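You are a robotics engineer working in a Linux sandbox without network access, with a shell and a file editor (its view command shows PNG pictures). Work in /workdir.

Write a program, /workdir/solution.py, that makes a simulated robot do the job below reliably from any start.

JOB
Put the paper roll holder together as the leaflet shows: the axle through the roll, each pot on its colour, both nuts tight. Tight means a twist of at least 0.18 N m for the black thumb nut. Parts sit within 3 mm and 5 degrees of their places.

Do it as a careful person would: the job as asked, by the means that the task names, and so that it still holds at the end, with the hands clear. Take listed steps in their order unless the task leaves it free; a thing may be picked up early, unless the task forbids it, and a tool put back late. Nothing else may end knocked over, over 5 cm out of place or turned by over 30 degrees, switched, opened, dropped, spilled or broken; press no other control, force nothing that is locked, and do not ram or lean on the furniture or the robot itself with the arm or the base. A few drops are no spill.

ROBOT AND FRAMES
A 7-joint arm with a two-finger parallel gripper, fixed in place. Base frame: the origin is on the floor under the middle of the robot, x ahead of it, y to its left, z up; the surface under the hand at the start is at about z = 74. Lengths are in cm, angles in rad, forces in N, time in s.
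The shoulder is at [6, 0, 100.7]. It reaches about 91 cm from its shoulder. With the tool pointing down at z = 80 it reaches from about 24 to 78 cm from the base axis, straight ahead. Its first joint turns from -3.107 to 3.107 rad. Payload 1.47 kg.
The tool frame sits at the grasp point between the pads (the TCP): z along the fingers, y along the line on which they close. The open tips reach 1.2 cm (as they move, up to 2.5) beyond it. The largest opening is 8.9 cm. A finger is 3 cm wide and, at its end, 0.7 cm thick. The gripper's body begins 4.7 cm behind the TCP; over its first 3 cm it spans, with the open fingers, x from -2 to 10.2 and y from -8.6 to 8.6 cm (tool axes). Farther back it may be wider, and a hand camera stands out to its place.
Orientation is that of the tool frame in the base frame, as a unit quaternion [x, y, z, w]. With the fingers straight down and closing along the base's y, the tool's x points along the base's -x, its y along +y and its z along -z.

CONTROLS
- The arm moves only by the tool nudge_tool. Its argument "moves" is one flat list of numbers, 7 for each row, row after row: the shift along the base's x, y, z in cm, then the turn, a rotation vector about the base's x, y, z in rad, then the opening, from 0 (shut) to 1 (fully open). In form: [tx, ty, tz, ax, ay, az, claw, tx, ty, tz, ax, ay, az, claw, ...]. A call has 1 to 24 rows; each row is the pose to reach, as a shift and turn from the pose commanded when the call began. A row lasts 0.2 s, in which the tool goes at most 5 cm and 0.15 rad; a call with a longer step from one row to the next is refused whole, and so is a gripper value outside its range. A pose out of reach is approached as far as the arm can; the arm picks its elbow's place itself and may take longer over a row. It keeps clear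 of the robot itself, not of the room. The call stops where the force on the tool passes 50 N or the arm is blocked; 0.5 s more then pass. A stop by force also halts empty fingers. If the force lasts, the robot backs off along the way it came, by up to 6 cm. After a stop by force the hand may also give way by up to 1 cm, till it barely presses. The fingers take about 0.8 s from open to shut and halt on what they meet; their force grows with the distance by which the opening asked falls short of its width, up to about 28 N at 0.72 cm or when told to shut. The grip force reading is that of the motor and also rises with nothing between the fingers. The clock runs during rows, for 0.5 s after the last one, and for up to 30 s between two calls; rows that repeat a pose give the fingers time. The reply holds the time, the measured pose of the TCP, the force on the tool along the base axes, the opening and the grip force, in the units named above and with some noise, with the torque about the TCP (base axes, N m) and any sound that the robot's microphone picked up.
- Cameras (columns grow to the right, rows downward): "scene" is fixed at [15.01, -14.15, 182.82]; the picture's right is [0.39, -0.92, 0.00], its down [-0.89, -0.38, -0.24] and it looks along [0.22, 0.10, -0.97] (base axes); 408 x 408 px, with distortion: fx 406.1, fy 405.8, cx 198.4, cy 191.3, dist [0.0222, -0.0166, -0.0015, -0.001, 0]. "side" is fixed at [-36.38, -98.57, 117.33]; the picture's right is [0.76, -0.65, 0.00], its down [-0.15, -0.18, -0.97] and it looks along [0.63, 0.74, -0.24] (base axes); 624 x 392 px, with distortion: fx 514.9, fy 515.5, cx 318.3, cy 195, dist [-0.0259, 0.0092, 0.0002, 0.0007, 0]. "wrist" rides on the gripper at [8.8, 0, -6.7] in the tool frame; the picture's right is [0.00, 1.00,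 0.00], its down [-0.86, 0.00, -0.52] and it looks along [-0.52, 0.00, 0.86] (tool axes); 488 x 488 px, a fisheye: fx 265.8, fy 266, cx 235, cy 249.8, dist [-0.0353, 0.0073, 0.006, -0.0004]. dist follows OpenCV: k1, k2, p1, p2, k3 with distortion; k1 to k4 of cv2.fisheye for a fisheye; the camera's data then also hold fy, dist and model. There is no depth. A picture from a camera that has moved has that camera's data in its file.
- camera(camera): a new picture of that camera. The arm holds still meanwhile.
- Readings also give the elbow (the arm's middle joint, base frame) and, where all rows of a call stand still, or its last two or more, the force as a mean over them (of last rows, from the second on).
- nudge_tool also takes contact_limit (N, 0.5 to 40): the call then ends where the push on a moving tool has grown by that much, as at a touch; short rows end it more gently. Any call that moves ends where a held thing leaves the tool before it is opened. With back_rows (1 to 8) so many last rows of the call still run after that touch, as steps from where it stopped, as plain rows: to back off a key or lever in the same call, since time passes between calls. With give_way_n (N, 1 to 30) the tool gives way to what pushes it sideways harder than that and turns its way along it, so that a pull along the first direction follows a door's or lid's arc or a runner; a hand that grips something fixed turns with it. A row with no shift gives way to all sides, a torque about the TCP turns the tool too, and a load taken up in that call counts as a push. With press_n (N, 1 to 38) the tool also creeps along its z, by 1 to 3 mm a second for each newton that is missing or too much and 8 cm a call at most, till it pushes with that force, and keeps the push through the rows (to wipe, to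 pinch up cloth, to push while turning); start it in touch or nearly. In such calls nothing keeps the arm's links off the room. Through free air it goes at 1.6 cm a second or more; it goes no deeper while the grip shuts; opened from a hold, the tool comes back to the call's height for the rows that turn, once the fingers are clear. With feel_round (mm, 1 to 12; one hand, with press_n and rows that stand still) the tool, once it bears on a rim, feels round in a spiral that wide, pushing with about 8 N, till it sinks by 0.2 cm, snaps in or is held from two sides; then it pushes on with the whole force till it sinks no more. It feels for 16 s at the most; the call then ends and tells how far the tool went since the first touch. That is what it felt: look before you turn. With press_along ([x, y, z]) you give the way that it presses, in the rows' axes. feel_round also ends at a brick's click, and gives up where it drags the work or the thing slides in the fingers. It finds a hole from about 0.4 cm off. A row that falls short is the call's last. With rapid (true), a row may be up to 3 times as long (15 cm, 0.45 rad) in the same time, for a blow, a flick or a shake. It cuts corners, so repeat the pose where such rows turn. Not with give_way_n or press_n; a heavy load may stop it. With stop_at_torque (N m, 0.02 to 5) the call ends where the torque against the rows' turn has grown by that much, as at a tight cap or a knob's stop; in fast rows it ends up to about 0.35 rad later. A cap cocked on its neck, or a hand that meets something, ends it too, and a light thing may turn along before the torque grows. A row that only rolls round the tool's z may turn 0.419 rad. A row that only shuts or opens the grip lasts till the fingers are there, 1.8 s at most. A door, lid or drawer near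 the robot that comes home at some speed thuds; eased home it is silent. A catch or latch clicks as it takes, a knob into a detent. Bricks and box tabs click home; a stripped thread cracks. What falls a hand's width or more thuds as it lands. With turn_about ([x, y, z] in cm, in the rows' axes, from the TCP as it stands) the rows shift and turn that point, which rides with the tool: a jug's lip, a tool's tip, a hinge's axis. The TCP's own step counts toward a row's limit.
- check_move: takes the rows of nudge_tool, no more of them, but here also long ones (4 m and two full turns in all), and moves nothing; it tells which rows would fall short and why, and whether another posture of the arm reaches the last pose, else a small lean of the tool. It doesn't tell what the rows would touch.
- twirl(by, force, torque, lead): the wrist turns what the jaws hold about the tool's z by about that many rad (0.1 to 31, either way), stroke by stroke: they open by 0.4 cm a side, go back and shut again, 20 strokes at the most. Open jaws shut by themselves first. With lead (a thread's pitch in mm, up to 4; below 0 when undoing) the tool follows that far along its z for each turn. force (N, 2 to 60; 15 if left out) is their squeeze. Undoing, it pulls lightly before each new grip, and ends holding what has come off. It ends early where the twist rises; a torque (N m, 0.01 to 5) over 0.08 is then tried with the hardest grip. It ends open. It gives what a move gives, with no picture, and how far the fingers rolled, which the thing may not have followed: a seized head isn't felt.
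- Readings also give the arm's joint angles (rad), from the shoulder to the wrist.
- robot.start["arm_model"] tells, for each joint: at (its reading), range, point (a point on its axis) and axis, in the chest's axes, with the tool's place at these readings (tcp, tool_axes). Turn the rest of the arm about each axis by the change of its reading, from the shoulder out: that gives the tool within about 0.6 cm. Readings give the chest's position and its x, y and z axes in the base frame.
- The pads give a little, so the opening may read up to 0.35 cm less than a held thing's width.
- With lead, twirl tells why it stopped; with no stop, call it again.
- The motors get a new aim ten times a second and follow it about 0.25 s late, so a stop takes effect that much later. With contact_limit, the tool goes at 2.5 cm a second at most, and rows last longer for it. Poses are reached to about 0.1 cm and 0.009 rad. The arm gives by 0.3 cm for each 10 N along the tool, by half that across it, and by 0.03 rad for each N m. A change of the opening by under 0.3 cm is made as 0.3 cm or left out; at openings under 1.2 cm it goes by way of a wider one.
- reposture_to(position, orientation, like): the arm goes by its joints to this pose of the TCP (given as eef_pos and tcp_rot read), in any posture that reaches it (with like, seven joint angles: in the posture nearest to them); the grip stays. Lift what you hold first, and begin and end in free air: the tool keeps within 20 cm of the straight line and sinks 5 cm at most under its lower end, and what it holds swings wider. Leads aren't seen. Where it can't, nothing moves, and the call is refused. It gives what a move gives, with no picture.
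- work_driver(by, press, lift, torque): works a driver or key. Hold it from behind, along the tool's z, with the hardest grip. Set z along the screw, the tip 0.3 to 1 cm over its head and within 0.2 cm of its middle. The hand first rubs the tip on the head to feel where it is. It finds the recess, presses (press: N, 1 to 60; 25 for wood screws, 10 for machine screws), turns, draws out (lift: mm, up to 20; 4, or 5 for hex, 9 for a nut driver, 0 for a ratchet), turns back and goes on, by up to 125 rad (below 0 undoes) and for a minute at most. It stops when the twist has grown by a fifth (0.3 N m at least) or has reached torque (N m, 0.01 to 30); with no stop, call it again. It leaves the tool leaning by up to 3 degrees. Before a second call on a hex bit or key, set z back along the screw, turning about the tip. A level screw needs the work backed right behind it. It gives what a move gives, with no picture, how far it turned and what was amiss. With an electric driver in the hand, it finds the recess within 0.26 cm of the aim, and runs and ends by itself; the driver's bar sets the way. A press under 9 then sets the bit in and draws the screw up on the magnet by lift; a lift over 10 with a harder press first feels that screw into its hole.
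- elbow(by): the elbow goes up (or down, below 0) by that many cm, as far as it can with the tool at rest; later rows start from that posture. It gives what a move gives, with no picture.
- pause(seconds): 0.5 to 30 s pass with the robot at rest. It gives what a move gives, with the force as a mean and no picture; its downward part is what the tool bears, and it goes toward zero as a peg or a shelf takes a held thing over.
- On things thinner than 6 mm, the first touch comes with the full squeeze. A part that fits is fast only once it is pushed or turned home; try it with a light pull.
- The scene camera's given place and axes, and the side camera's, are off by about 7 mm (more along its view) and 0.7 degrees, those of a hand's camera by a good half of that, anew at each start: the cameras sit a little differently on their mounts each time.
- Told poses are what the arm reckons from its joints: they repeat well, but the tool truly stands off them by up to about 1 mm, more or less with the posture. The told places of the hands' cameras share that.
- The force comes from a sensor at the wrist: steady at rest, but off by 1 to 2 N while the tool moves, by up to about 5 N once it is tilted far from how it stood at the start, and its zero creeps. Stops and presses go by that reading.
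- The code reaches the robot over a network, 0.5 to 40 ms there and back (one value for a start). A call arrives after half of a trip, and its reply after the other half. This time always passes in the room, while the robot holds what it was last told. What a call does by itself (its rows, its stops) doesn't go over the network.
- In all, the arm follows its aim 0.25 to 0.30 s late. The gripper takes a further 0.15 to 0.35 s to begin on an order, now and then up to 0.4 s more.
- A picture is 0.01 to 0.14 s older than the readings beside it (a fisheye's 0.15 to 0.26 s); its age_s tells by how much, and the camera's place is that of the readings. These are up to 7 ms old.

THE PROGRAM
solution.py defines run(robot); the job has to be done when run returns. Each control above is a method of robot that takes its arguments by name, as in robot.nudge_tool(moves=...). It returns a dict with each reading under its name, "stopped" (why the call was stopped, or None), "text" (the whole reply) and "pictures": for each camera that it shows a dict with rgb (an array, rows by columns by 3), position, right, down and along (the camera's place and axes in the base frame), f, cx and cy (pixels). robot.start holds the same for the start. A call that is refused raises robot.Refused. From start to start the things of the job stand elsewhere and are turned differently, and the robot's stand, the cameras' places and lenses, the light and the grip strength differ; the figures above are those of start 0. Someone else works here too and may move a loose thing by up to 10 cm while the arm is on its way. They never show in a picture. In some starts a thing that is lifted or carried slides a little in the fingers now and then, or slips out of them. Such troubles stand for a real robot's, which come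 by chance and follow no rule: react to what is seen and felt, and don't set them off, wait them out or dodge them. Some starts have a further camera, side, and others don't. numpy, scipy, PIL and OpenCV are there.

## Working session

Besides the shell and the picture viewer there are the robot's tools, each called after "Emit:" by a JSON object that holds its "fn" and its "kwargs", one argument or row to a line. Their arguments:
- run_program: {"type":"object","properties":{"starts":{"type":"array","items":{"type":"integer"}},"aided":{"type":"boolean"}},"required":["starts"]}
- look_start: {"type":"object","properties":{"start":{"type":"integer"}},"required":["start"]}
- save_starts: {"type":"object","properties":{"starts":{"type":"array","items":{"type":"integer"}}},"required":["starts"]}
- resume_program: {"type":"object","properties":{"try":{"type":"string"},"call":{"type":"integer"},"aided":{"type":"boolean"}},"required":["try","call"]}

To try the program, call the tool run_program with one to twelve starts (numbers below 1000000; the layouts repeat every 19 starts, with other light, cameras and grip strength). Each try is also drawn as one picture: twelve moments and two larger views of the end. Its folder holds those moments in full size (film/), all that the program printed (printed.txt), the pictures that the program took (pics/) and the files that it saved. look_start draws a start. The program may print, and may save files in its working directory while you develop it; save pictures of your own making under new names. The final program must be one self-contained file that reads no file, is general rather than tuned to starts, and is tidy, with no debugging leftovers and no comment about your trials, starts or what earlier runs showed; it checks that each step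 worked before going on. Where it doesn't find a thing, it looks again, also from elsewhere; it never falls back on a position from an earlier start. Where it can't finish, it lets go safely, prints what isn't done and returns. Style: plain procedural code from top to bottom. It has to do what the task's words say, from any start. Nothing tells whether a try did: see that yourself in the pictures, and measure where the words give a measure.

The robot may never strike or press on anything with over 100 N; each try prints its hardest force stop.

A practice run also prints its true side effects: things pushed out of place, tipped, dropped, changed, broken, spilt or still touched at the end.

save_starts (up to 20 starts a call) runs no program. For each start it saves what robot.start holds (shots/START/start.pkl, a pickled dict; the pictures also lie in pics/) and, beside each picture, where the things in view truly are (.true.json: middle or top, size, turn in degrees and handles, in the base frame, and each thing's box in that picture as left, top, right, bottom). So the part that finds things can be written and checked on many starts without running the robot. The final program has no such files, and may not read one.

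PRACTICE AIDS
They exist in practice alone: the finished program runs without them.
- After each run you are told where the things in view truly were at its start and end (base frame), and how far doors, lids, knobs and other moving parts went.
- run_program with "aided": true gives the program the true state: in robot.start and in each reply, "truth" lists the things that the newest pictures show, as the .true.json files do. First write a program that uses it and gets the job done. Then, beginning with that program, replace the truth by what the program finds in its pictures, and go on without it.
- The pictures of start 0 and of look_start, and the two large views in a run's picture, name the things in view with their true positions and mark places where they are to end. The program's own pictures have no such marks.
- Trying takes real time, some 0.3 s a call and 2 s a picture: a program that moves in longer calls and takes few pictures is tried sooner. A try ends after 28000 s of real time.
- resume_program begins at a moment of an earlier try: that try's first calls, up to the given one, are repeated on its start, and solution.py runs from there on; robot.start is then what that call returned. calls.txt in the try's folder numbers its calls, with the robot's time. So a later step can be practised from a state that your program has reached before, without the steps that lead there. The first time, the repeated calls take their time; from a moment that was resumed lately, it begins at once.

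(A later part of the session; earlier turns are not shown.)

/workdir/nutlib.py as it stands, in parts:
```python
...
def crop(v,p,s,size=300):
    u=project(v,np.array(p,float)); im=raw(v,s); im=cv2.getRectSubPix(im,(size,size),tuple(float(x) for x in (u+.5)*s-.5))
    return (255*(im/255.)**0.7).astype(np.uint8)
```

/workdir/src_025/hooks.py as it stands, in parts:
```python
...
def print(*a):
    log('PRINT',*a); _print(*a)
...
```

Emit:
{"fn": "run_program", "kwargs": {
  "starts": [304,305,306,307,308,309,310,311,312,313,314,315]
}}

```text
start 304: the program ran to its end; ended at 1601 s after 1117 calls; force stops 0; side effects: none; picture: runs/026_start304/film.png
truly, at the start (base frame, cm): roll holder base middle [41.5, 14.2, 76.1], turned -2.0 degrees; slotted holder cheek middle [35.0, -14.5, 78.9], turned -91.0 degrees; slotted holder cheek middle [46.0, -14.8, 78.9], turned -91.0 degrees; green crayon pot middle [32.8, -23.1, 78.6], turned 158.0 degrees; red crayon pot middle [40.4, -26.3, 78.6], turned -16.0 degrees; blue crayon pot middle [53.9, -31.4, 78.6], turned -171.0 degrees; yellow crayon pot middle [61.1, -15.5, 76.5], turned -93.0 degrees; drawing paper roll middle [41.0, 49.8, 78.0], turned -7.0 degrees; wooden roll axle middle [40.0, 41.7, 77.6], turned -7.0 degrees; paper guide bar middle [39.2, 34.7, 77.1], turned -7.0 degrees; black thumb nut middle [27.1, -12.1, 76.4], turned -133.0 degrees; black thumb nut middle [40.8, -38.8, 74.6], turned -48.0 degrees; holder parts board middle [39.8, -22.2, 74.9], turned -91.0 degrees
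truly, at the end (base frame, cm): roll holder base middle [41.5, 14.1, 76.1], turned -3.0 degrees; slotted holder cheek middle [29.5, 14.7, 79.1], turned -3.0 degrees; slotted holder cheek middle [53.5, 13.6, 79.1], turned 177.0 degrees; green crayon pot middle [45.3, 21.6, 78.1], turned -140.0 degrees; red crayon pot middle [31.3, 22.2, 78.1], turned 65.0 degrees; blue crayon pot middle [52.3, 21.3, 78.1], turned -102.0 degrees; yellow crayon pot middle [38.3, 21.9, 78.1], turned 28.0 degrees; drawing paper roll middle [41.4, 14.2, 81.0], turned -3.0 degrees; wooden roll axle middle [41.5, 14.2, 81.2], turned -3.0 degrees; paper guide bar middle [41.1, 5.3, 76.9], turned -3.0 degrees; black thumb nut middle [28.5, 5.9, 78.0], turned 50.0 degrees; black thumb nut middle [53.6, 4.8, 78.0], turned 7.0 degrees; paper roll board middle [40.1, 42.7, 75.6], turned -97.0 degrees; paper roll holder leaflet middle [70.0, 13.5, 87.3], turned -88.0 degrees
Setback: the yellow pot has moved
Setback: the second nut slipped out of the fingers
Setback: the second nut slipped out of the fingers
Setback: the second nut is upside down
Setback: the second nut slipped out of the fingers
The paper roll holder is put together.

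start 305: the program ran to its end; ended at 1104 s after 741 calls; force stops 0; side effects: none; picture: runs/026_start305/film.png
truly, at the start (base frame, cm): roll holder base middle [42.2, 2.6, 76.1], turned -97.0 degrees; slotted holder cheek middle [40.2, -24.0, 78.9], turned -84.0 degrees; slotted holder cheek middle [51.2, -22.9, 78.9], turned -84.0 degrees; green crayon pot middle [42.0, -33.8, 78.6], turned -19.0 degrees; red crayon pot middle [47.2, -50.4, 76.5], turned -179.0 degrees; blue crayon pot middle [56.6, -29.5, 78.6], turned -170.0 degrees; yellow crayon pot middle [59.2, -39.6, 78.6], turned -82.0 degrees; drawing paper roll middle [50.7, 45.4, 78.0], turned 1.0 degrees; wooden roll axle middle [50.8, 37.2, 77.6], turned 1.0 degrees; paper guide bar middle [50.9, 30.2, 77.1], turned 1.0 degrees; black thumb nut middle [33.3, -26.4, 76.4], turned 116.0 degrees; black thumb nut middle [33.7, -42.2, 76.4], turned -58.0 degrees; holder parts board middle [46.0, -30.9, 74.9], turned -84.0 degrees
truly, at the end (base frame, cm): roll holder base middle [42.1, 2.6, 76.1], turned -97.0 degrees; slotted holder cheek middle [40.6, -9.3, 79.1], turned 83.0 degrees; slotted holder cheek middle [43.6, 14.5, 79.1], turned -98.0 degrees; green crayon pot middle [49.1, -1.9, 78.1], turned 68.0 degrees; red crayon pot middle [50.9, 12.1, 78.1], turned -143.0 degrees; blue crayon pot middle [48.3, -8.7, 78.1], turned -142.0 degrees; yellow crayon pot middle [50.1, 5.1, 78.1], turned -13.0 degrees; drawing paper roll middle [42.1, 2.7, 81.0], turned 83.0 degrees; wooden roll axle middle [42.1, 2.7, 81.2], turned 83.0 degrees; paper guide bar middle [33.4, 3.8, 76.9], turned 83.0 degrees; black thumb nut middle [31.7, -8.7, 78.0], turned -72.0 degrees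; black thumb nut middle [35.0, 16.3, 78.0], turned 173.0 degrees; paper roll holder leaflet middle [74.2, 0.7, 87.3], turned -90.0 degrees; holder parts board middle [46.0, -30.9, 74.9], turned -84.0 degrees
Setback: the green pot has moved
The paper roll holder is put together.

start 306: the program ran to its end; ended at 1070 s after 708 calls; force stops 0; side effects: none; picture: runs/026_start306/film.png
truly, at the start (base frame, cm): roll holder base middle [32.2, 45.5, 76.1], turned 53.0 degrees; slotted holder cheek middle [47.4, 22.5, 78.9], turned -46.0 degrees; slotted holder cheek middle [55.3, 30.2, 78.9], turned -46.0 degrees; green crayon pot middle [45.3, 36.9, 76.5], turned 45.0 degrees; red crayon pot middle [58.8, 11.7, 78.6], turned 62.0 degrees; blue crayon pot middle [64.2, 30.3, 78.6], turned 169.0 degrees; yellow crayon pot middle [68.3, 22.1, 78.6], turned -34.0 degrees; drawing paper roll middle [8.0, 74.3, 78.0], turned 46.0 degrees; wooden roll axle middle [13.9, 68.6, 77.6], turned 46.0 degrees; paper guide bar middle [19.0, 63.8, 77.1], turned 46.0 degrees; black thumb nut middle [47.9, 15.4, 76.4], turned -73.0 degrees; black thumb nut middle [53.4, 2.4, 76.4], turned -78.0 degrees; paper roll board middle [13.2, 69.3, 75.6], turned -44.0 degrees
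truly, at the end (base frame, cm): roll holder base middle [32.2, 45.2, 76.1], turned 53.0 degrees; slotted holder cheek middle [39.5, 54.7, 79.1], turned -127.0 degrees; slotted holder cheek middle [24.9, 35.6, 79.1], turned 53.0 degrees; green crayon pot middle [28.3, 52.6, 78.1], turned 8.0 degrees; red crayon pot middle [19.8, 41.5, 78.1], turned 122.0 degrees; blue crayon pot middle [32.5, 58.2, 78.1], turned -148.0 degrees; yellow crayon pot middle [24.0, 47.0, 78.1], turned 21.0 degrees; drawing paper roll middle [32.1, 45.2, 81.0], turned -127.0 degrees; wooden roll axle middle [32.2, 45.3, 81.2], turned -127.0 degrees; paper guide bar middle [39.2, 39.8, 76.9], turned 53.0 degrees; black thumb nut middle [31.6, 29.8, 78.0], turned 99.0 degrees; black thumb nut middle [46.8, 49.9, 78.0], turned 108.0 degrees; paper roll board middle [13.2, 69.3, 75.6], turned -44.0 degrees
The paper roll holder is put together.

start 307: the program ran to its end; ended at 1012 s after 672 calls; force stops 0; side effects: none; picture: runs/026_start307/film.png
truly, at the start (base frame, cm): roll holder base middle [46.3, 11.3, 76.1], turned -91.0 degrees; slotted holder cheek middle [36.5, -16.2, 78.9], turned -92.0 degrees; slotted holder cheek middle [47.5, -16.6, 78.9], turned -92.0 degrees; green crayon pot middle [40.5, -22.7, 78.6], turned -7.0 degrees; red crayon pot middle [42.5, -35.7, 78.6], turned -121.0 degrees; blue crayon pot middle [52.1, -23.1, 78.6], turned 7.0 degrees; yellow crayon pot middle [50.7, -34.2, 78.6], turned 14.0 degrees; drawing paper roll middle [42.7, 50.8, 78.0], turned 1.0 degrees; wooden roll axle middle [42.8, 42.6, 77.6], turned 1.0 degrees; paper guide bar middle [43.0, 35.6, 77.1], turned 1.0 degrees; black thumb nut middle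 [25.7, -11.2, 75.5], turned 53.0 degrees; black thumb nut middle [28.6, -18.7, 76.4], turned -46.0 degrees; holder parts board middle [41.3, -23.8, 74.9], turned -92.0 degrees; paper roll holder leaflet middle [70.2, 10.1, 87.3], turned -93.0 degrees
truly, at the end (base frame, cm): roll holder base middle [46.0, 11.0, 76.1], turned -91.0 degrees; slotted holder cheek middle [45.9, -0.9, 79.1], turned 89.0 degrees; slotted holder cheek middle [46.1, 23.0, 79.1], turned -91.0 degrees; green crayon pot middle [53.6, 7.5, 78.1], turned 66.0 degrees; red crayon pot middle [53.7, 21.5, 78.1], turned -34.0 degrees; blue crayon pot middle [53.5, 0.5, 78.1], turned 79.0 degrees; yellow crayon pot middle [53.7, 14.5, 78.1], turned 91.0 degrees; drawing paper roll middle [46.0, 11.0, 81.0], turned 89.0 degrees; wooden roll axle middle [46.0, 11.1, 81.2], turned 89.0 degrees; paper guide bar middle [37.2, 11.1, 76.9], turned 90.0 degrees; black thumb nut middle [37.3, 23.7, 78.0], turned -126.0 degrees; black thumb nut middle [37.1, -1.5, 78.0], turned 133.0 degrees; holder parts board middle [41.3, -23.8, 74.9], turned -92.0 degrees; paper roll holder leaflet middle [70.2, 10.1, 87.3], turned -93.0 degrees; paper roll board middle [42.8, 43.6, 75.6], turned -89.0 degrees
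The paper roll holder is put together.

start 308: the program ran to its end; ended at 1053 s after 688 calls; force stops 0; side effects: none; picture: runs/026_start308/film.png
truly, at the start (base frame, cm): roll holder base middle [25.7, 42.2, 76.1], turned 133.0 degrees; slotted holder cheek middle [42.9, 20.1, 78.9], turned -40.0 degrees; slotted holder cheek middle [50.1, 28.5, 78.9], turned -40.0 degrees; green crayon pot middle [57.6, -3.7, 76.5], turned -131.0 degrees; red crayon pot middle [60.7, 11.8, 78.6], turned 138.0 degrees; blue crayon pot middle [52.1, 36.7, 78.6], turned 143.0 degrees; yellow crayon pot middle [71.1, 26.2, 77.5], turned -7.0 degrees; drawing paper roll middle [0.1, 75.3, 78.0], turned 41.0 degrees; wooden roll axle middle [5.5, 69.2, 77.6], turned 41.0 degrees; paper guide bar middle [10.1, 63.9, 77.1], turned 41.0 degrees; black thumb nut middle [45.3, 5.9, 76.4], turned -74.0 degrees; black thumb nut middle [43.8, 15.4, 76.4], turned -139.0 degrees
truly, at the end (base frame, cm): roll holder base middle [25.7, 42.0, 76.1], turned 133.0 degrees; slotted holder cheek middle [17.6, 50.8, 79.1], turned -47.0 degrees; slotted holder cheek middle [34.0, 33.3, 79.1], turned 133.0 degrees; green crayon pot middle [17.8, 39.3, 78.1], turned 82.0 degrees; red crayon pot middle [27.4, 29.2, 78.1], turned -150.0 degrees; blue crayon pot middle [13.0, 44.5, 78.1], turned -143.0 degrees; yellow crayon pot middle [22.6, 34.3, 78.1], turned 47.0 degrees; drawing paper roll middle [25.7, 42.0, 81.0], turned -47.0 degrees; wooden roll axle middle [25.7, 42.1, 81.2], turned -47.0 degrees; paper guide bar middle [32.2, 48.0, 76.9], turned 133.0 degrees; black thumb nut middle [40.8, 38.9, 78.0], turned 108.0 degrees; black thumb nut middle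 [23.5, 57.2, 78.0], turned 64.0 degrees; paper roll holder leaflet middle [52.4, 59.6, 87.3], turned -43.0 degrees; paper roll board middle [4.8, 69.9, 75.6], turned -49.0 degrees
The paper roll holder is put together.

start 309: the program ran to its end; ended at 1308 s after 880 calls; force stops 0; side effects: none; picture: runs/026_start309/film.png
truly, at the start (base frame, cm): roll holder base middle [43.3, 7.2, 76.1], turned 88.0 degrees; slotted holder cheek middle [40.6, -18.8, 78.9], turned -85.0 degrees; slotted holder cheek middle [51.6, -17.9, 78.9], turned -85.0 degrees; green crayon pot middle [49.2, -23.5, 78.6], turned 26.0 degrees; red crayon pot middle [35.6, -26.6, 78.6], turned 95.0 degrees; blue crayon pot middle [61.7, -32.7, 78.6], turned 46.0 degrees; yellow crayon pot middle [54.4, -33.4, 78.6], turned -85.0 degrees; drawing paper roll middle [45.3, 50.4, 78.0], turned 8.0 degrees; wooden roll axle middle [46.5, 42.2, 77.6], turned 8.0 degrees; paper guide bar middle [47.5, 35.3, 77.1], turned 8.0 degrees; black thumb nut middle [36.9, -34.3, 76.4], turned -54.0 degrees; black thumb nut middle [27.7, -37.1, 74.6], turned -32.0 degrees; holder parts board middle [46.2, -25.8, 74.9], turned -85.0 degrees
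truly, at the end (base frame, cm): roll holder base middle [42.8, 7.1, 76.1], turned 87.0 degrees; slotted holder cheek middle [42.3, -4.9, 79.1], turned 87.0 degrees; slotted holder cheek middle [43.4, 19.1, 79.1], turned -93.0 degrees; green crayon pot middle [35.3, 11.0, 78.1], turned 137.0 degrees; red crayon pot middle [34.8, -3.1, 78.1], turned 83.0 degrees; blue crayon pot middle [35.7, 17.9, 78.1], turned 119.0 degrees; yellow crayon pot middle [35.2, 3.9, 78.1], turned -34.0 degrees; drawing paper roll middle [42.8, 7.1, 81.0], turned 87.0 degrees; wooden roll axle middle [42.8, 7.2, 81.2], turned 87.0 degrees; paper guide bar middle [51.6, 6.7, 76.9], turned 87.0 degrees; black thumb nut middle [52.2, 19.3, 78.0], turned 157.0 degrees; black thumb nut middle [51.0, -5.9, 78.0], turned -63.0 degrees; paper roll holder leaflet middle [74.4, 6.1, 87.3], turned -90.0 degrees; paper roll board middle [46.3, 43.2, 75.6], turned -82.0 degrees; holder parts board middle [46.2, -25.8, 74.9], turned -85.0 degrees
Setback: the roll slipped out of the fingers
Setback: the first nut is upside down
The paper roll holder is put together.

start 310: the program ran to its end; ended at 1303 s after 825 calls; force stops 0; side effects: none; picture: runs/026_start310/film.png
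truly, at the start (base frame, cm): roll holder base middle [43.3, -2.6, 76.1], turned 82.0 degrees; slotted holder cheek middle [40.3, -30.1, 78.9], turned -94.0 degrees; slotted holder cheek middle [51.3, -31.0, 78.9], turned -94.0 degrees; green crayon pot middle [31.9, -30.1, 78.6], turned 134.0 degrees; red crayon pot middle [30.5, -43.0, 78.6], turned 165.0 degrees; blue crayon pot middle [66.4, -36.2, 76.5], turned -86.0 degrees; yellow crayon pot middle [65.6, -55.0, 76.5], turned -126.0 degrees; drawing paper roll middle [47.9, 39.0, 78.0], turned -4.0 degrees; wooden roll axle middle [47.3, 30.8, 77.6], turned -4.0 degrees; paper guide bar middle [46.8, 23.9, 77.1], turned -4.0 degrees; black thumb nut middle [50.4, -36.4, 76.4], turned -21.0 degrees; black thumb nut middle [31.1, -48.9, 76.4], turned 75.0 degrees; paper roll holder leaflet middle [75.0, -1.2, 87.3], turned -88.0 degrees; holder parts board middle [44.7, -38.0, 74.9], turned -94.0 degrees
truly, at the end (base frame, cm): roll holder base middle [43.1, -2.8, 76.1], turned 81.0 degrees; slotted holder cheek middle [44.9, 9.1, 79.1], turned -99.0 degrees; slotted holder cheek middle [41.3, -14.6, 79.1], turned 81.0 degrees; green crayon pot middle [36.2, 1.8, 78.1], turned -146.0 degrees; red crayon pot middle [34.1, -12.0, 78.1], turned 157.0 degrees; blue crayon pot middle [37.2, 8.8, 78.1], turned 57.0 degrees; yellow crayon pot middle [35.1, -5.0, 78.1], turned -99.0 degrees; drawing paper roll middle [43.1, -2.7, 81.0], turned 81.0 degrees; wooden roll axle middle [43.1, -2.7, 81.2], turned 81.0 degrees; paper guide bar middle [51.8, -4.1, 76.9], turned 81.0 degrees; black thumb nut middle [53.7, 8.4, 78.0], turned 176.0 degrees; black thumb nut middle [49.9, -16.5, 78.0], turned -102.0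 degrees; paper roll holder leaflet middle [75.0, -1.2, 87.3], turned -88.0 degrees; paper roll board middle [47.4, 31.8, 75.6], turned -94.0 degrees
Setback: the red pot has moved
The paper roll holder is put together.

start 311: the program ran to its end; ended at 1363 s after 900 calls; force stops 0; side effects: none; picture: runs/026_start311/film.png
truly, at the start (base frame, cm): roll holder base middle [46.4, 13.8, 76.1], turned -86.0 degrees; slotted holder cheek middle [39.2, -15.6, 78.9], turned -90.0 degrees; slotted holder cheek middle [50.2, -15.6, 78.9], turned -90.0 degrees; green crayon pot middle [31.1, -24.2, 78.6], turned -5.0 degrees; red crayon pot middle [47.5, -43.1, 76.5], turned 5.0 degrees; blue crayon pot middle [66.8, -33.7, 76.5], turned 92.0 degrees; yellow crayon pot middle [66.3, -17.4, 76.5], turned -84.0 degrees; drawing paper roll middle [48.0, 54.4, 78.0], turned -3.0 degrees; wooden roll axle middle [47.6, 46.2, 77.6], turned -3.0 degrees; paper guide bar middle [47.2, 39.3, 77.1], turned -3.0 degrees; black thumb nut middle [38.5, -35.1, 76.4], turned -112.0 degrees; black thumb nut middle [49.7, -27.6, 76.4], turned -91.0 degrees; paper roll holder leaflet middle [72.0, 8.1, 87.3], turned -94.0 degrees; holder parts board middle [44.1, -23.1, 74.9], turned -90.0 degrees
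truly, at the end (base frame, cm): roll holder base middle [46.4, 13.8, 76.1], turned -86.0 degrees; slotted holder cheek middle [45.6, 25.8, 79.1], turned -86.0 degrees; slotted holder cheek middle [47.1, 1.8, 79.1], turned 94.0 degrees; green crayon pot middle [54.2, 10.8, 78.1], turned 95.0 degrees; red crayon pot middle [53.3, 24.8, 78.1], turned -30.0 degrees; blue crayon pot middle [54.6, 3.8, 78.1], turned 68.0 degrees; yellow crayon pot middle [53.7, 17.8, 78.1], turned -103.0 degrees; drawing paper roll middle [46.4, 13.9, 81.0], turned 94.0 degrees; wooden roll axle middle [46.4, 13.9, 81.2], turned 94.0 degrees; paper guide bar middle [37.6, 13.2, 76.9], turned 94.0 degrees; black thumb nut middle [38.4, 0.7, 78.0], turned 78.0 degrees; black thumb nut middle [36.8, 25.8, 78.0], turned 133.0 degrees; paper roll board middle [47.7, 47.2, 75.6], turned -93.0 degrees; paper roll holder leaflet middle [72.0, 8.1, 87.3], turned -94.0 degrees
Setback: the roll slipped out of the fingers
The paper roll holder is put together.

start 312: the program ran to its end; ended at 1490 s after 994 calls; force stops 0; side effects: none; picture: runs/026_start312/film.png
truly, at the start (base frame, cm): roll holder base middle [49.5, 12.9, 76.1], turned -96.0 degrees; slotted holder cheek middle [41.7, -13.3, 78.9], turned -95.0 degrees; slotted holder cheek middle [52.7, -14.3, 78.9], turned -95.0 degrees; green crayon pot middle [33.2, -21.4, 78.6], turned -17.0 degrees; red crayon pot middle [42.8, -29.2, 78.6], turned -95.0 degrees; blue crayon pot middle [57.9, -22.4, 78.6], turned -10.0 degrees; yellow crayon pot middle [54.4, -34.4, 78.6], turned 45.0 degrees; drawing paper roll middle [44.9, 55.6, 78.0], turned 7.0 degrees; wooden roll axle middle [46.0, 47.5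, 77.6], turned 7.0 degrees; paper guide bar middle [46.9, 40.5, 77.1], turned 7.0 degrees; black thumb nut middle [29.1, -32.9, 75.4], turned 177.0 degrees; black thumb nut middle [30.8, -10.5, 75.4], turned 76.0 degrees; paper roll board middle [45.8, 48.5, 75.6], turned -83.0 degrees; paper roll holder leaflet middle [74.9, 12.9, 87.3], turned -93.0 degrees
truly, at the end (base frame, cm): roll holder base middle [49.3, 12.9, 76.1], turned -96.0 degrees; slotted holder cheek middle [48.0, 1.0, 79.1], turned 84.0 degrees; slotted holder cheek middle [50.7, 24.8, 79.1], turned -96.0 degrees; green crayon pot middle [56.5, 8.5, 78.1], turned 42.0 degrees; red crayon pot middle [58.1, 22.5, 78.1], turned -23.0 degrees; blue crayon pot middle [55.8, 1.6, 78.1], turned 49.0 degrees; yellow crayon pot middle [57.3, 15.6, 78.1], turned 126.0 degrees; drawing paper roll middle [49.3, 12.9, 81.0], turned 84.0 degrees; wooden roll axle middle [49.3, 13.0, 81.2], turned 84.0 degrees; paper guide bar middle [40.6, 13.9, 76.9], turned 84.0 degrees; black thumb nut middle [39.2, 1.4, 78.0], turned 101.0 degrees; black thumb nut middle [42.0, 26.4, 78.0], turned -177.0 degrees; holder parts board middle [46.0, -21.2, 74.9], turned -95.0 degrees; paper roll holder leaflet middle [74.9, 12.9, 87.3], turned -93.0 degrees
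Setback: the second nut is upside down
The paper roll holder is put together.

start 313: the program ran to its end; ended at 986 s after 640 calls; force stops 0; side effects: none; picture: runs/026_start313/film.png
truly, at the start (base frame, cm): roll holder base middle [41.4, 13.5, 76.1], turned -90.0 degrees; slotted holder cheek middle [35.5, -10.7, 78.9], turned -91.0 degrees; slotted holder cheek middle [46.5, -10.9, 78.9], turned -91.0 degrees; green crayon pot middle [26.0, -11.5, 78.6], turned -49.0 degrees; red crayon pot middle [38.4, -22.8, 78.6], turned 137.0 degrees; blue crayon pot middle [49.4, -17.4, 78.6], turned 4.0 degrees; yellow crayon pot middle [51.8, -26.0, 78.6], turned 150.0 degrees; drawing paper roll middle [41.3, 53.3, 78.0], turned -5.0 degrees; wooden roll axle middle [40.5, 45.1, 77.6], turned -5.0 degrees; paper guide bar middle [39.9, 38.1, 77.1], turned -5.0 degrees; black thumb nut middle [32.3, -17.4, 76.4], turned -91.0 degrees; black thumb nut middle [34.1, -6.0, 76.4], turned -101.0 degrees; holder parts board middle [40.3, -18.3, 74.9], turned -91.0 degrees
truly, at the end (base frame, cm): roll holder base middle [41.4, 13.4, 76.1], turned -90.0 degrees; slotted holder cheek middle [41.3, 1.4, 79.1], turned 90.0 degrees; slotted holder cheek middle [41.4, 25.4, 79.1], turned -90.0 degrees; green crayon pot middle [49.0, 9.9, 78.1], turned 24.0 degrees; red crayon pot middle [49.0, 23.9, 78.1], turned -150.0 degrees; blue crayon pot middle [49.0, 2.9, 78.1], turned 71.0 degrees; yellow crayon pot middle [49.0, 17.0, 78.1], turned -155.0 degrees; drawing paper roll middle [41.4, 13.5, 81.0], turned 90.0 degrees; wooden roll axle middle [41.4, 13.5, 81.2], turned 90.0 degrees; paper guide bar middle [32.6, 13.4, 76.9],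 turned 90.0 degrees; black thumb nut middle [32.6, 0.9, 78.0], turned 83.0 degrees; black thumb nut middle [32.6, 26.1, 78.0], turned 152.0 degrees; paper roll holder leaflet middle [69.7, 12.0, 87.3], turned -87.0 degrees; holder parts board middle [40.3, -18.3, 74.9], turned -91.0 degrees
The paper roll holder is put together.

start 314: the program ran to its end; ended at 1026 s after 707 calls; force stops 0; side effects: none; picture: runs/026_start314/film.png
truly, at the start (base frame, cm): roll holder base middle [29.7, 42.1, 76.1], turned 46.0 degrees; slotted holder cheek middle [41.4, 22.1, 78.9], turned -44.0 degrees; slotted holder cheek middle [49.0, 30.1, 78.9], turned -44.0 degrees; green crayon pot middle [35.8, 16.2, 78.6], turned 16.0 degrees; red crayon pot middle [53.4, 24.9, 78.6], turned 133.0 degrees; blue crayon pot middle [56.8, 33.8, 78.6], turned 103.0 degrees; yellow crayon pot middle [69.6, 22.8, 78.6], turned 15.0 degrees; drawing paper roll middle [-2.7, 77.1, 78.0], turned 36.0 degrees; wooden roll axle middle [2.1, 70.4, 77.6], turned 36.0 degrees; paper guide bar middle [6.2, 64.8, 77.1], turned 36.0 degrees; black thumb nut middle [40.4, 27.1, 76.4], turned -135.0 degrees; black thumb nut middle [50.1, 16.4, 76.4], turned 102.0 degrees; paper roll board middle [1.5, 71.2, 75.6], turned -54.0 degrees
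truly, at the end (base frame, cm): roll holder base middle [29.8, 42.0, 76.1], turned 45.0 degrees; slotted holder cheek middle [21.3, 33.5, 79.1], turned 46.0 degrees; slotted holder cheek middle [38.2, 50.5, 79.1], turned -134.0 degrees; green crayon pot middle [26.8, 49.8, 78.1], turned 71.0 degrees; red crayon pot middle [17.0, 39.9, 78.1], turned -147.0 degrees; blue crayon pot middle [31.7, 54.8, 78.1], turned 135.0 degrees; yellow crayon pot middle [21.9, 44.9, 78.1], turned 69.0 degrees; drawing paper roll middle [29.7, 42.1, 81.0], turned 45.0 degrees; wooden roll axle middle [29.7, 42.0, 81.2], turned 45.0 degrees; paper guide bar middle [36.0, 35.9, 76.9], turned 46.0 degrees; black thumb nut middle [27.2, 26.8, 78.0], turned 18.0 degrees; black thumb nut middle [44.9, 44.8, 78.0], turned -80.0 degrees; paper roll board middle [1.5, 71.2, 75.6], turned -54.0 degrees; holder parts board middle [50.3, 20.5, 74.9], turned -44.0 degrees; paper roll holder leaflet middle [47.7, 65.4, 87.3], turned -45.0 degrees
The paper roll holder is put together.

start 315: the program ran to its end; ended at 1394 s after 971 calls; force stops 0; side effects: none; picture: runs/026_start315/film.png
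truly, at the start (base frame, cm): roll holder base middle [29.6, 38.8, 76.1], turned -47.0 degrees; slotted holder cheek middle [46.0, 19.9, 78.9], turned -52.0 degrees; slotted holder cheek middle [54.7, 26.7, 78.9], turned -52.0 degrees; green crayon pot middle [53.6, 11.3, 78.6], turned 117.0 degrees; red crayon pot middle [66.4, 2.4, 76.5], turned -143.0 degrees; blue crayon pot middle [72.8, 31.5, 76.5], turned -56.0 degrees; yellow crayon pot middle [74.4, 20.9, 77.5], turned -132.0 degrees; drawing paper roll middle [3.2, 69.0, 78.0], turned 50.0 degrees; wooden roll axle middle [9.5, 63.7, 77.6], turned 50.0 degrees; paper guide bar middle [14.9, 59.3, 77.1], turned 50.0 degrees; black thumb nut middle [54.8, 2.6, 76.4], turned 150.0 degrees; black thumb nut middle [53.1, -5.0, 74.6], turned 19.0 degrees; holder parts board middle [54.5, 17.1, 74.9], turned -52.0 degrees
truly, at the end (base frame, cm): roll holder base middle [29.6, 38.8, 76.1], turned -47.0 degrees; slotted holder cheek middle [21.4, 47.6, 79.1], turned -47.0 degrees; slotted holder cheek middle [37.8, 30.0, 79.1], turned 133.0 degrees; green crayon pot middle [37.6, 41.3, 78.1], turned -169.0 degrees; red crayon pot middle [28.1, 51.7, 78.1], turned 9.0 degrees; blue crayon pot middle [42.3, 36.2, 78.1], turned 127.0 degrees; yellow crayon pot middle [32.8, 46.5, 78.1], turned -68.0 degrees; drawing paper roll middle [29.6, 38.8, 81.0], turned 133.0 degrees; wooden roll axle middle [29.6, 38.8, 81.2], turned 133.0 degrees; paper guide bar middle [23.2, 32.8, 76.9], turned 133.0 degrees; black thumb nut middle [31.7, 23.5, 78.0], turned -34.0 degrees; black thumb nut middle [14.6, 42.0, 78.0], turned -26.0 degrees; paper roll holder leaflet middle [51.9, 61.3, 87.3], turned -43.0 degrees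; paper roll board middle [8.7, 64.4, 75.6], turned -40.0 degrees; holder parts board middle [54.5, 17.1, 74.9], turned -52.0 degrees
Setback: the second nut is upside down
The paper roll holder is put together.
```

```bash
cd /workdir; ls runs/026_start304; ls runs/026_start304/film; head -c 1500 runs/026_start304/calls.txt; echo; grep -n -i twirl runs/026_start304/calls.txt | head; cat runs/026_start304/printed.txt
```

```text
calls.txt
film
film.png
pics
printed.txt
solution.py
00_0s.png
01_34s.png
02_90s.png
03_172s.png
04_271s.png
05_385s.png
06_589s.png
07_810s.png
08_997s.png
09_1166s.png
10_1438s.png
11_1601s.png
1 2.0 s reposture_to
2 4.0 s reposture_to
3 5.0 s pause
4 5.0 s camera
5 8.4 s reposture_to
6 9.4 s pause
7 9.4 s camera
8 11.6 s reposture_to
9 12.6 s pause
10 12.6 s camera
11 14.8 s reposture_to
12 15.8 s pause
13 15.8 s camera
14 17.1 s reposture_to
15 18.1 s pause
16 18.1 s camera
17 19.5 s reposture_to
18 20.5 s pause
19 20.5 s camera
20 22.9 s reposture_to
21 24.2 s reposture_to
22 25.6 s reposture_to
23 26.6 s pause
24 26.6 s camera
25 28.9 s reposture_to
26 30.8 s reposture_to
27 31.8 s pause
28 31.8 s camera
29 34.0 s reposture_to
30 35.1 s reposture_to
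31 36.1 s pause
32 36.1 s camera
33 37.5 s reposture_to
34 38.5 s pause
35 38.6 s camera
36 39.8 s reposture_to
37 40.8 s pause
38 40.8 s camera
39 42.9 s reposture_to
40 43.9 s pause
41 43.9 s camera
42 45.2 s reposture_to
43 46.2 s pause
44 46.2 s camera
45 49.0 s reposture_to
46 50.2 s reposture_to
47 51.2 s pause
48 51.2 s camera
49 54.2 s reposture_to
50 55.2 s pause
51 55.2 s camera
52 57.8 s reposture_to
53 59.3 s reposture_to
54 60.3 s pause
55 60.3 s camera
56 62.6 s nudge_tool
57 63.8 s reposture_to
58 65.0 s reposture_to
59 66.0 s nudge_tool
60 67.9 s nudge_tool
61 71.0 s nudge_tool
62 72.0 s pause
63 73.1 s nudge_tool
64 75.1 s nudge_tool
65 90.1 s nudge_tool
66 91.5 s reposture_to
67 92.8 s reposture_to
68 93.8 s pause
69 93.8 s camera
70 97.2 s reposture_to
71 98.2 s pause
72 98.2 s camera
73 101.2 s reposture_to
74 102.2 s pause
75 102.2 s camera
76 134.1 s reposture_to
77 135.4 s reposture_to
78 136.9
728:728 1084.8 s twirl
1094:1094 1572.6 s twirl
Setback: the yellow pot has moved
Setback: the second nut slipped out of the fingers
Setback: the second nut slipped out of the fingers
Setback: the second nut is upside down
Setback: the second nut slipped out of the fingers
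The paper roll holder is put together.
```

View /workdir/runs/026_start304/film.png

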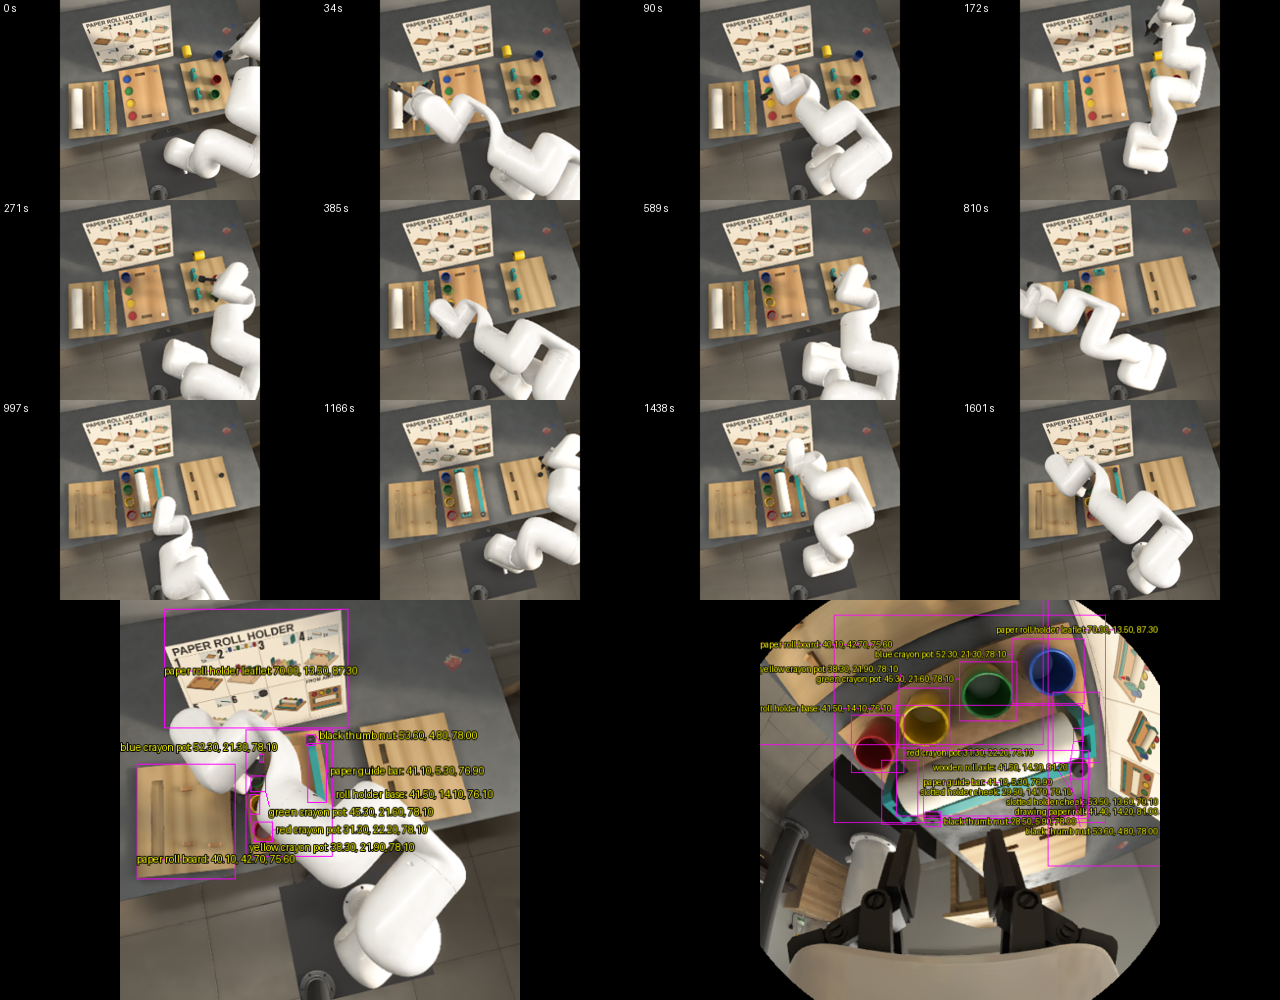

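```bash
cd /workdir; cat > chk26.py <<'E'
import numpy as np
# base(x,y,yaw), cheeks x2, green, red, blue, yellow, roll, axle, bar, nuts x2
D={
304:[(41.5,14.1,-3),(29.5,14.7,79.1),(53.5,13.6,79.1),(45.3,21.6,78.1),(31.3,22.2,78.1),(52.3,21.3,78.1),(38.3,21.9,78.1),(41.4,14.2,81.0),(41.5,14.2,81.2),(41.1,5.3,76.9),(28.5,5.9,78),(53.6,4.8,78)],
305:[(42.1,2.6,-97),(40.6,-9.3,79.1),(43.6,14.5,79.1),(49.1,-1.9,78.1),(50.9,12.1,78.1),(48.3,-8.7,78.1),(50.1,5.1,78.1),(42.1,2.7,81),(42.1,2.7,81.2),(33.4,3.8,76.9),(31.7,-8.7,78),(35.0,16.3,78)],
306:[(32.2,45.2,53),(39.5,54.7,79.1),(24.9,35.6,79.1),(28.3,52.6,78.1),(19.8,41.5,78.1),(32.5,58.2,78.1),(24.0,47.0,78.1),(32.1,45.2,81),(32.2,45.3,81.2),(39.2,39.8,76.9),(31.6,29.8,78),(46.8,49.9,78)],
307:[(46.0,11.0,-91),(45.9,-0.9,79.1),(46.1,23.0,79.1),(53.6,7.5,78.1),(53.7,21.5,78.1),(53.5,0.5,78.1),(53.7,14.5,78.1),(46.0,11.0,81),(46.0,11.1,81.2),(37.2,11.1,76.9),(37.3,23.7,78),(37.1,-1.5,78)],
308:[(25.7,42.0,133),(17.6,50.8,79.1),(34.0,33.3,79.1),(17.8,39.3,78.1),(27.4,29.2,78.1),(13.0,44.5,78.1),(22.6,34.3,78.1),(25.7,42.0,81),(25.7,42.1,81.2),(32.2,48.0,76.9),(40.8,38.9,78),(23.5,57.2,78)],
309:[(42.8,7.1,87),(42.3,-4.9,79.1),(43.4,19.1,79.1),(35.3,11.0,78.1),(34.8,-3.1,78.1),(35.7,17.9,78.1),(35.2,3.9,78.1),(42.8,7.1,81),(42.8,7.2,81.2),(51.6,6.7,76.9),(52.2,19.3,78),(51.0,-5.9,78)],
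310:[(43.1,-2.8,81),(44.9,9.1,79.1),(41.3,-14.6,79.1),(36.2,1.8,78.1),(34.1,-12.0,78.1),(37.2,8.8,78.1),(35.1,-5.0,78.1),(43.1,-2.7,81),(43.1,-2.7,81.2),(51.8,-4.1,76.9),(53.7,8.4,78),(49.9,-16.5,78)],
311:[(46.4,13.8,-86),(45.6,25.8,79.1),(47.1,1.8,79.1),(54.2,10.8,78.1),(53.3,24.8,78.1),(54.6,3.8,78.1),(53.7,17.8,78.1),(46.4,13.9,81),(46.4,13.9,81.2),(37.6,13.2,76.9),(38.4,0.7,78),(36.8,25.8,78)],
312:[(49.3,12.9,-96),(48.0,1.0,79.1),(50.7,24.8,79.1),(56.5,8.5,78.1),(58.1,22.5,78.1),(55.8,1.6,78.1),(57.3,15.6,78.1),(49.3,12.9,81),(49.3,13.0,81.2),(40.6,13.9,76.9),(39.2,1.4,78),(42.0,26.4,78)],
313:[(41.4,13.4,-90),(41.3,1.4,79.1),(41.4,25.4,79.1),(49.0,9.9,78.1),(49.0,23.9,78.1),(49.0,2.9,78.1),(49.0,17.0,78.1),(41.4,13.5,81),(41.4,13.5,81.2),(32.6,13.4,76.9),(32.6,0.9,78),(32.6,26.1,78)],
314:[(29.8,42.0,45),(21.3,33.5,79.1),(38.2,50.5,79.1),(26.8,49.8,78.1),(17.0,39.9,78.1),(31.7,54.8,78.1),(21.9,44.9,78.1),(29.7,42.1,81),(29.7,42.0,81.2),(36.0,35.9,76.9),(27.2,26.8,78),(44.9,44.8,78)],
315:[(29.6,38.8,-47),(21.4,47.6,79.1),(37.8,30.0,79.1),(37.6,41.3,78.1),(28.1,51.7,78.1),(42.3,36.2,78.1),(32.8,46.5,78.1),(29.6,38.8,81),(29.6,38.8,81.2),(23.2,32.8,76.9),(31.7,23.5,78),(14.6,42.0,78)],
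}
top=76.3
W=[[(-12,0,2.8),(12,0,2.8)]]*2+[[(x,7.6,1.8)] for x in (3.5,-10.5,10.5,-3.5)]+[[(0,0,4.7)],[(0,0,4.9)],[(0,-8.8,.58)]]+[[(-12.6,-8.8,1.73),(12.6,-8.8,1.73)]]*2
for s,d in D.items():
    best=None
    for dy in np.linspace(-.5,.5,11):
        a=np.radians(d[0][2]+dy); R=np.array([[np.cos(a),np.sin(a),0],[-np.sin(a),np.cos(a),0],[0,0,1]])
        e=[min(np.linalg.norm(R@(np.array(p)-(d[0][0],d[0][1],top))-w) for w in ws) for p,ws in zip(d[1:],W)]
        if best is None or sum(np.square(e))<sum(np.square(best)): best=e
    print(s,'worst %.1f mm'%(10*max(best)),np.round(10*np.array(best),1))
E
python3 chk26.py; for r in runs/026_*; do echo $r $(grep -c twirl $r/calls.txt); done
python3 - <<'E'
from PIL import Image
import glob
ims=[Image.open(f).crop((760,600,1160,1000)) for f in sorted(glob.glob('/workdir/runs/026_*/film.png'))]
o=Image.new('RGB',(1600,1200))
for i,m in enumerate(ims): o.paste(m,(i%4*400,i//4*400))
o.save('/workdir/o.png')
E
```

```text
304 worst 1.4 mm [0.8 0.3 0.7 0.6 0.7 0.6 1.4 1.  0.3 0.6 1.2]
305 worst 1.1 mm [0.5 0.5 1.  1.1 0.9 0.1 1.  1.  0.7 0.9 0.8]
306 worst 1.0 mm [0.5 0.6 0.3 0.5 0.5 0.4 1.  1.  0.7 0.6 0.5]
307 worst 1.0 mm [1.  0.  0.7 0.7 0.7 1.  0.  1.  0.3 0.4 0.4]
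308 worst 1.3 mm [1.3 1.  0.6 0.8 0.6 0.7 0.  1.  0.9 0.9 0.3]
309 worst 1.6 mm [0.5 0.6 0.9 0.9 0.4 1.6 0.  1.  0.2 0.5 0.4]
310 worst 1.2 mm [0.4 0.6 0.8 1.1 0.8 1.2 1.  1.  0.4 0.8 0.9]
311 worst 1.0 mm [0.4 0.8 0.1 0.3 0.6 0.6 1.  1.  0.4 0.6 0.3]
312 worst 1.2 mm [0.5 0.7 0.8 0.8 1.2 0.9 0.  1.  0.5 0.7 0.5]
313 worst 1.1 mm [0.8 0.2 0.1 0.2 0.2 1.1 1.  1.  0.3 0.9 0.9]
314 worst 1.4 mm [0.9 0.5 0.5 0.4 0.6 0.6 1.4 1.  1.  0.6 0.3]
315 worst 1.1 mm [0.5 0.5 1.1 0.7 0.6 0.3 0.  0.  0.6 0.8 0.7]
runs/026_start304 2
runs/026_start305 3
runs/026_start306 2
runs/026_start307 2
runs/026_start308 2
runs/026_start309 2
runs/026_start310 2
runs/026_start311 2
runs/026_start312 2
runs/026_start313 2
runs/026_start314 2
runs/026_start315 2
```

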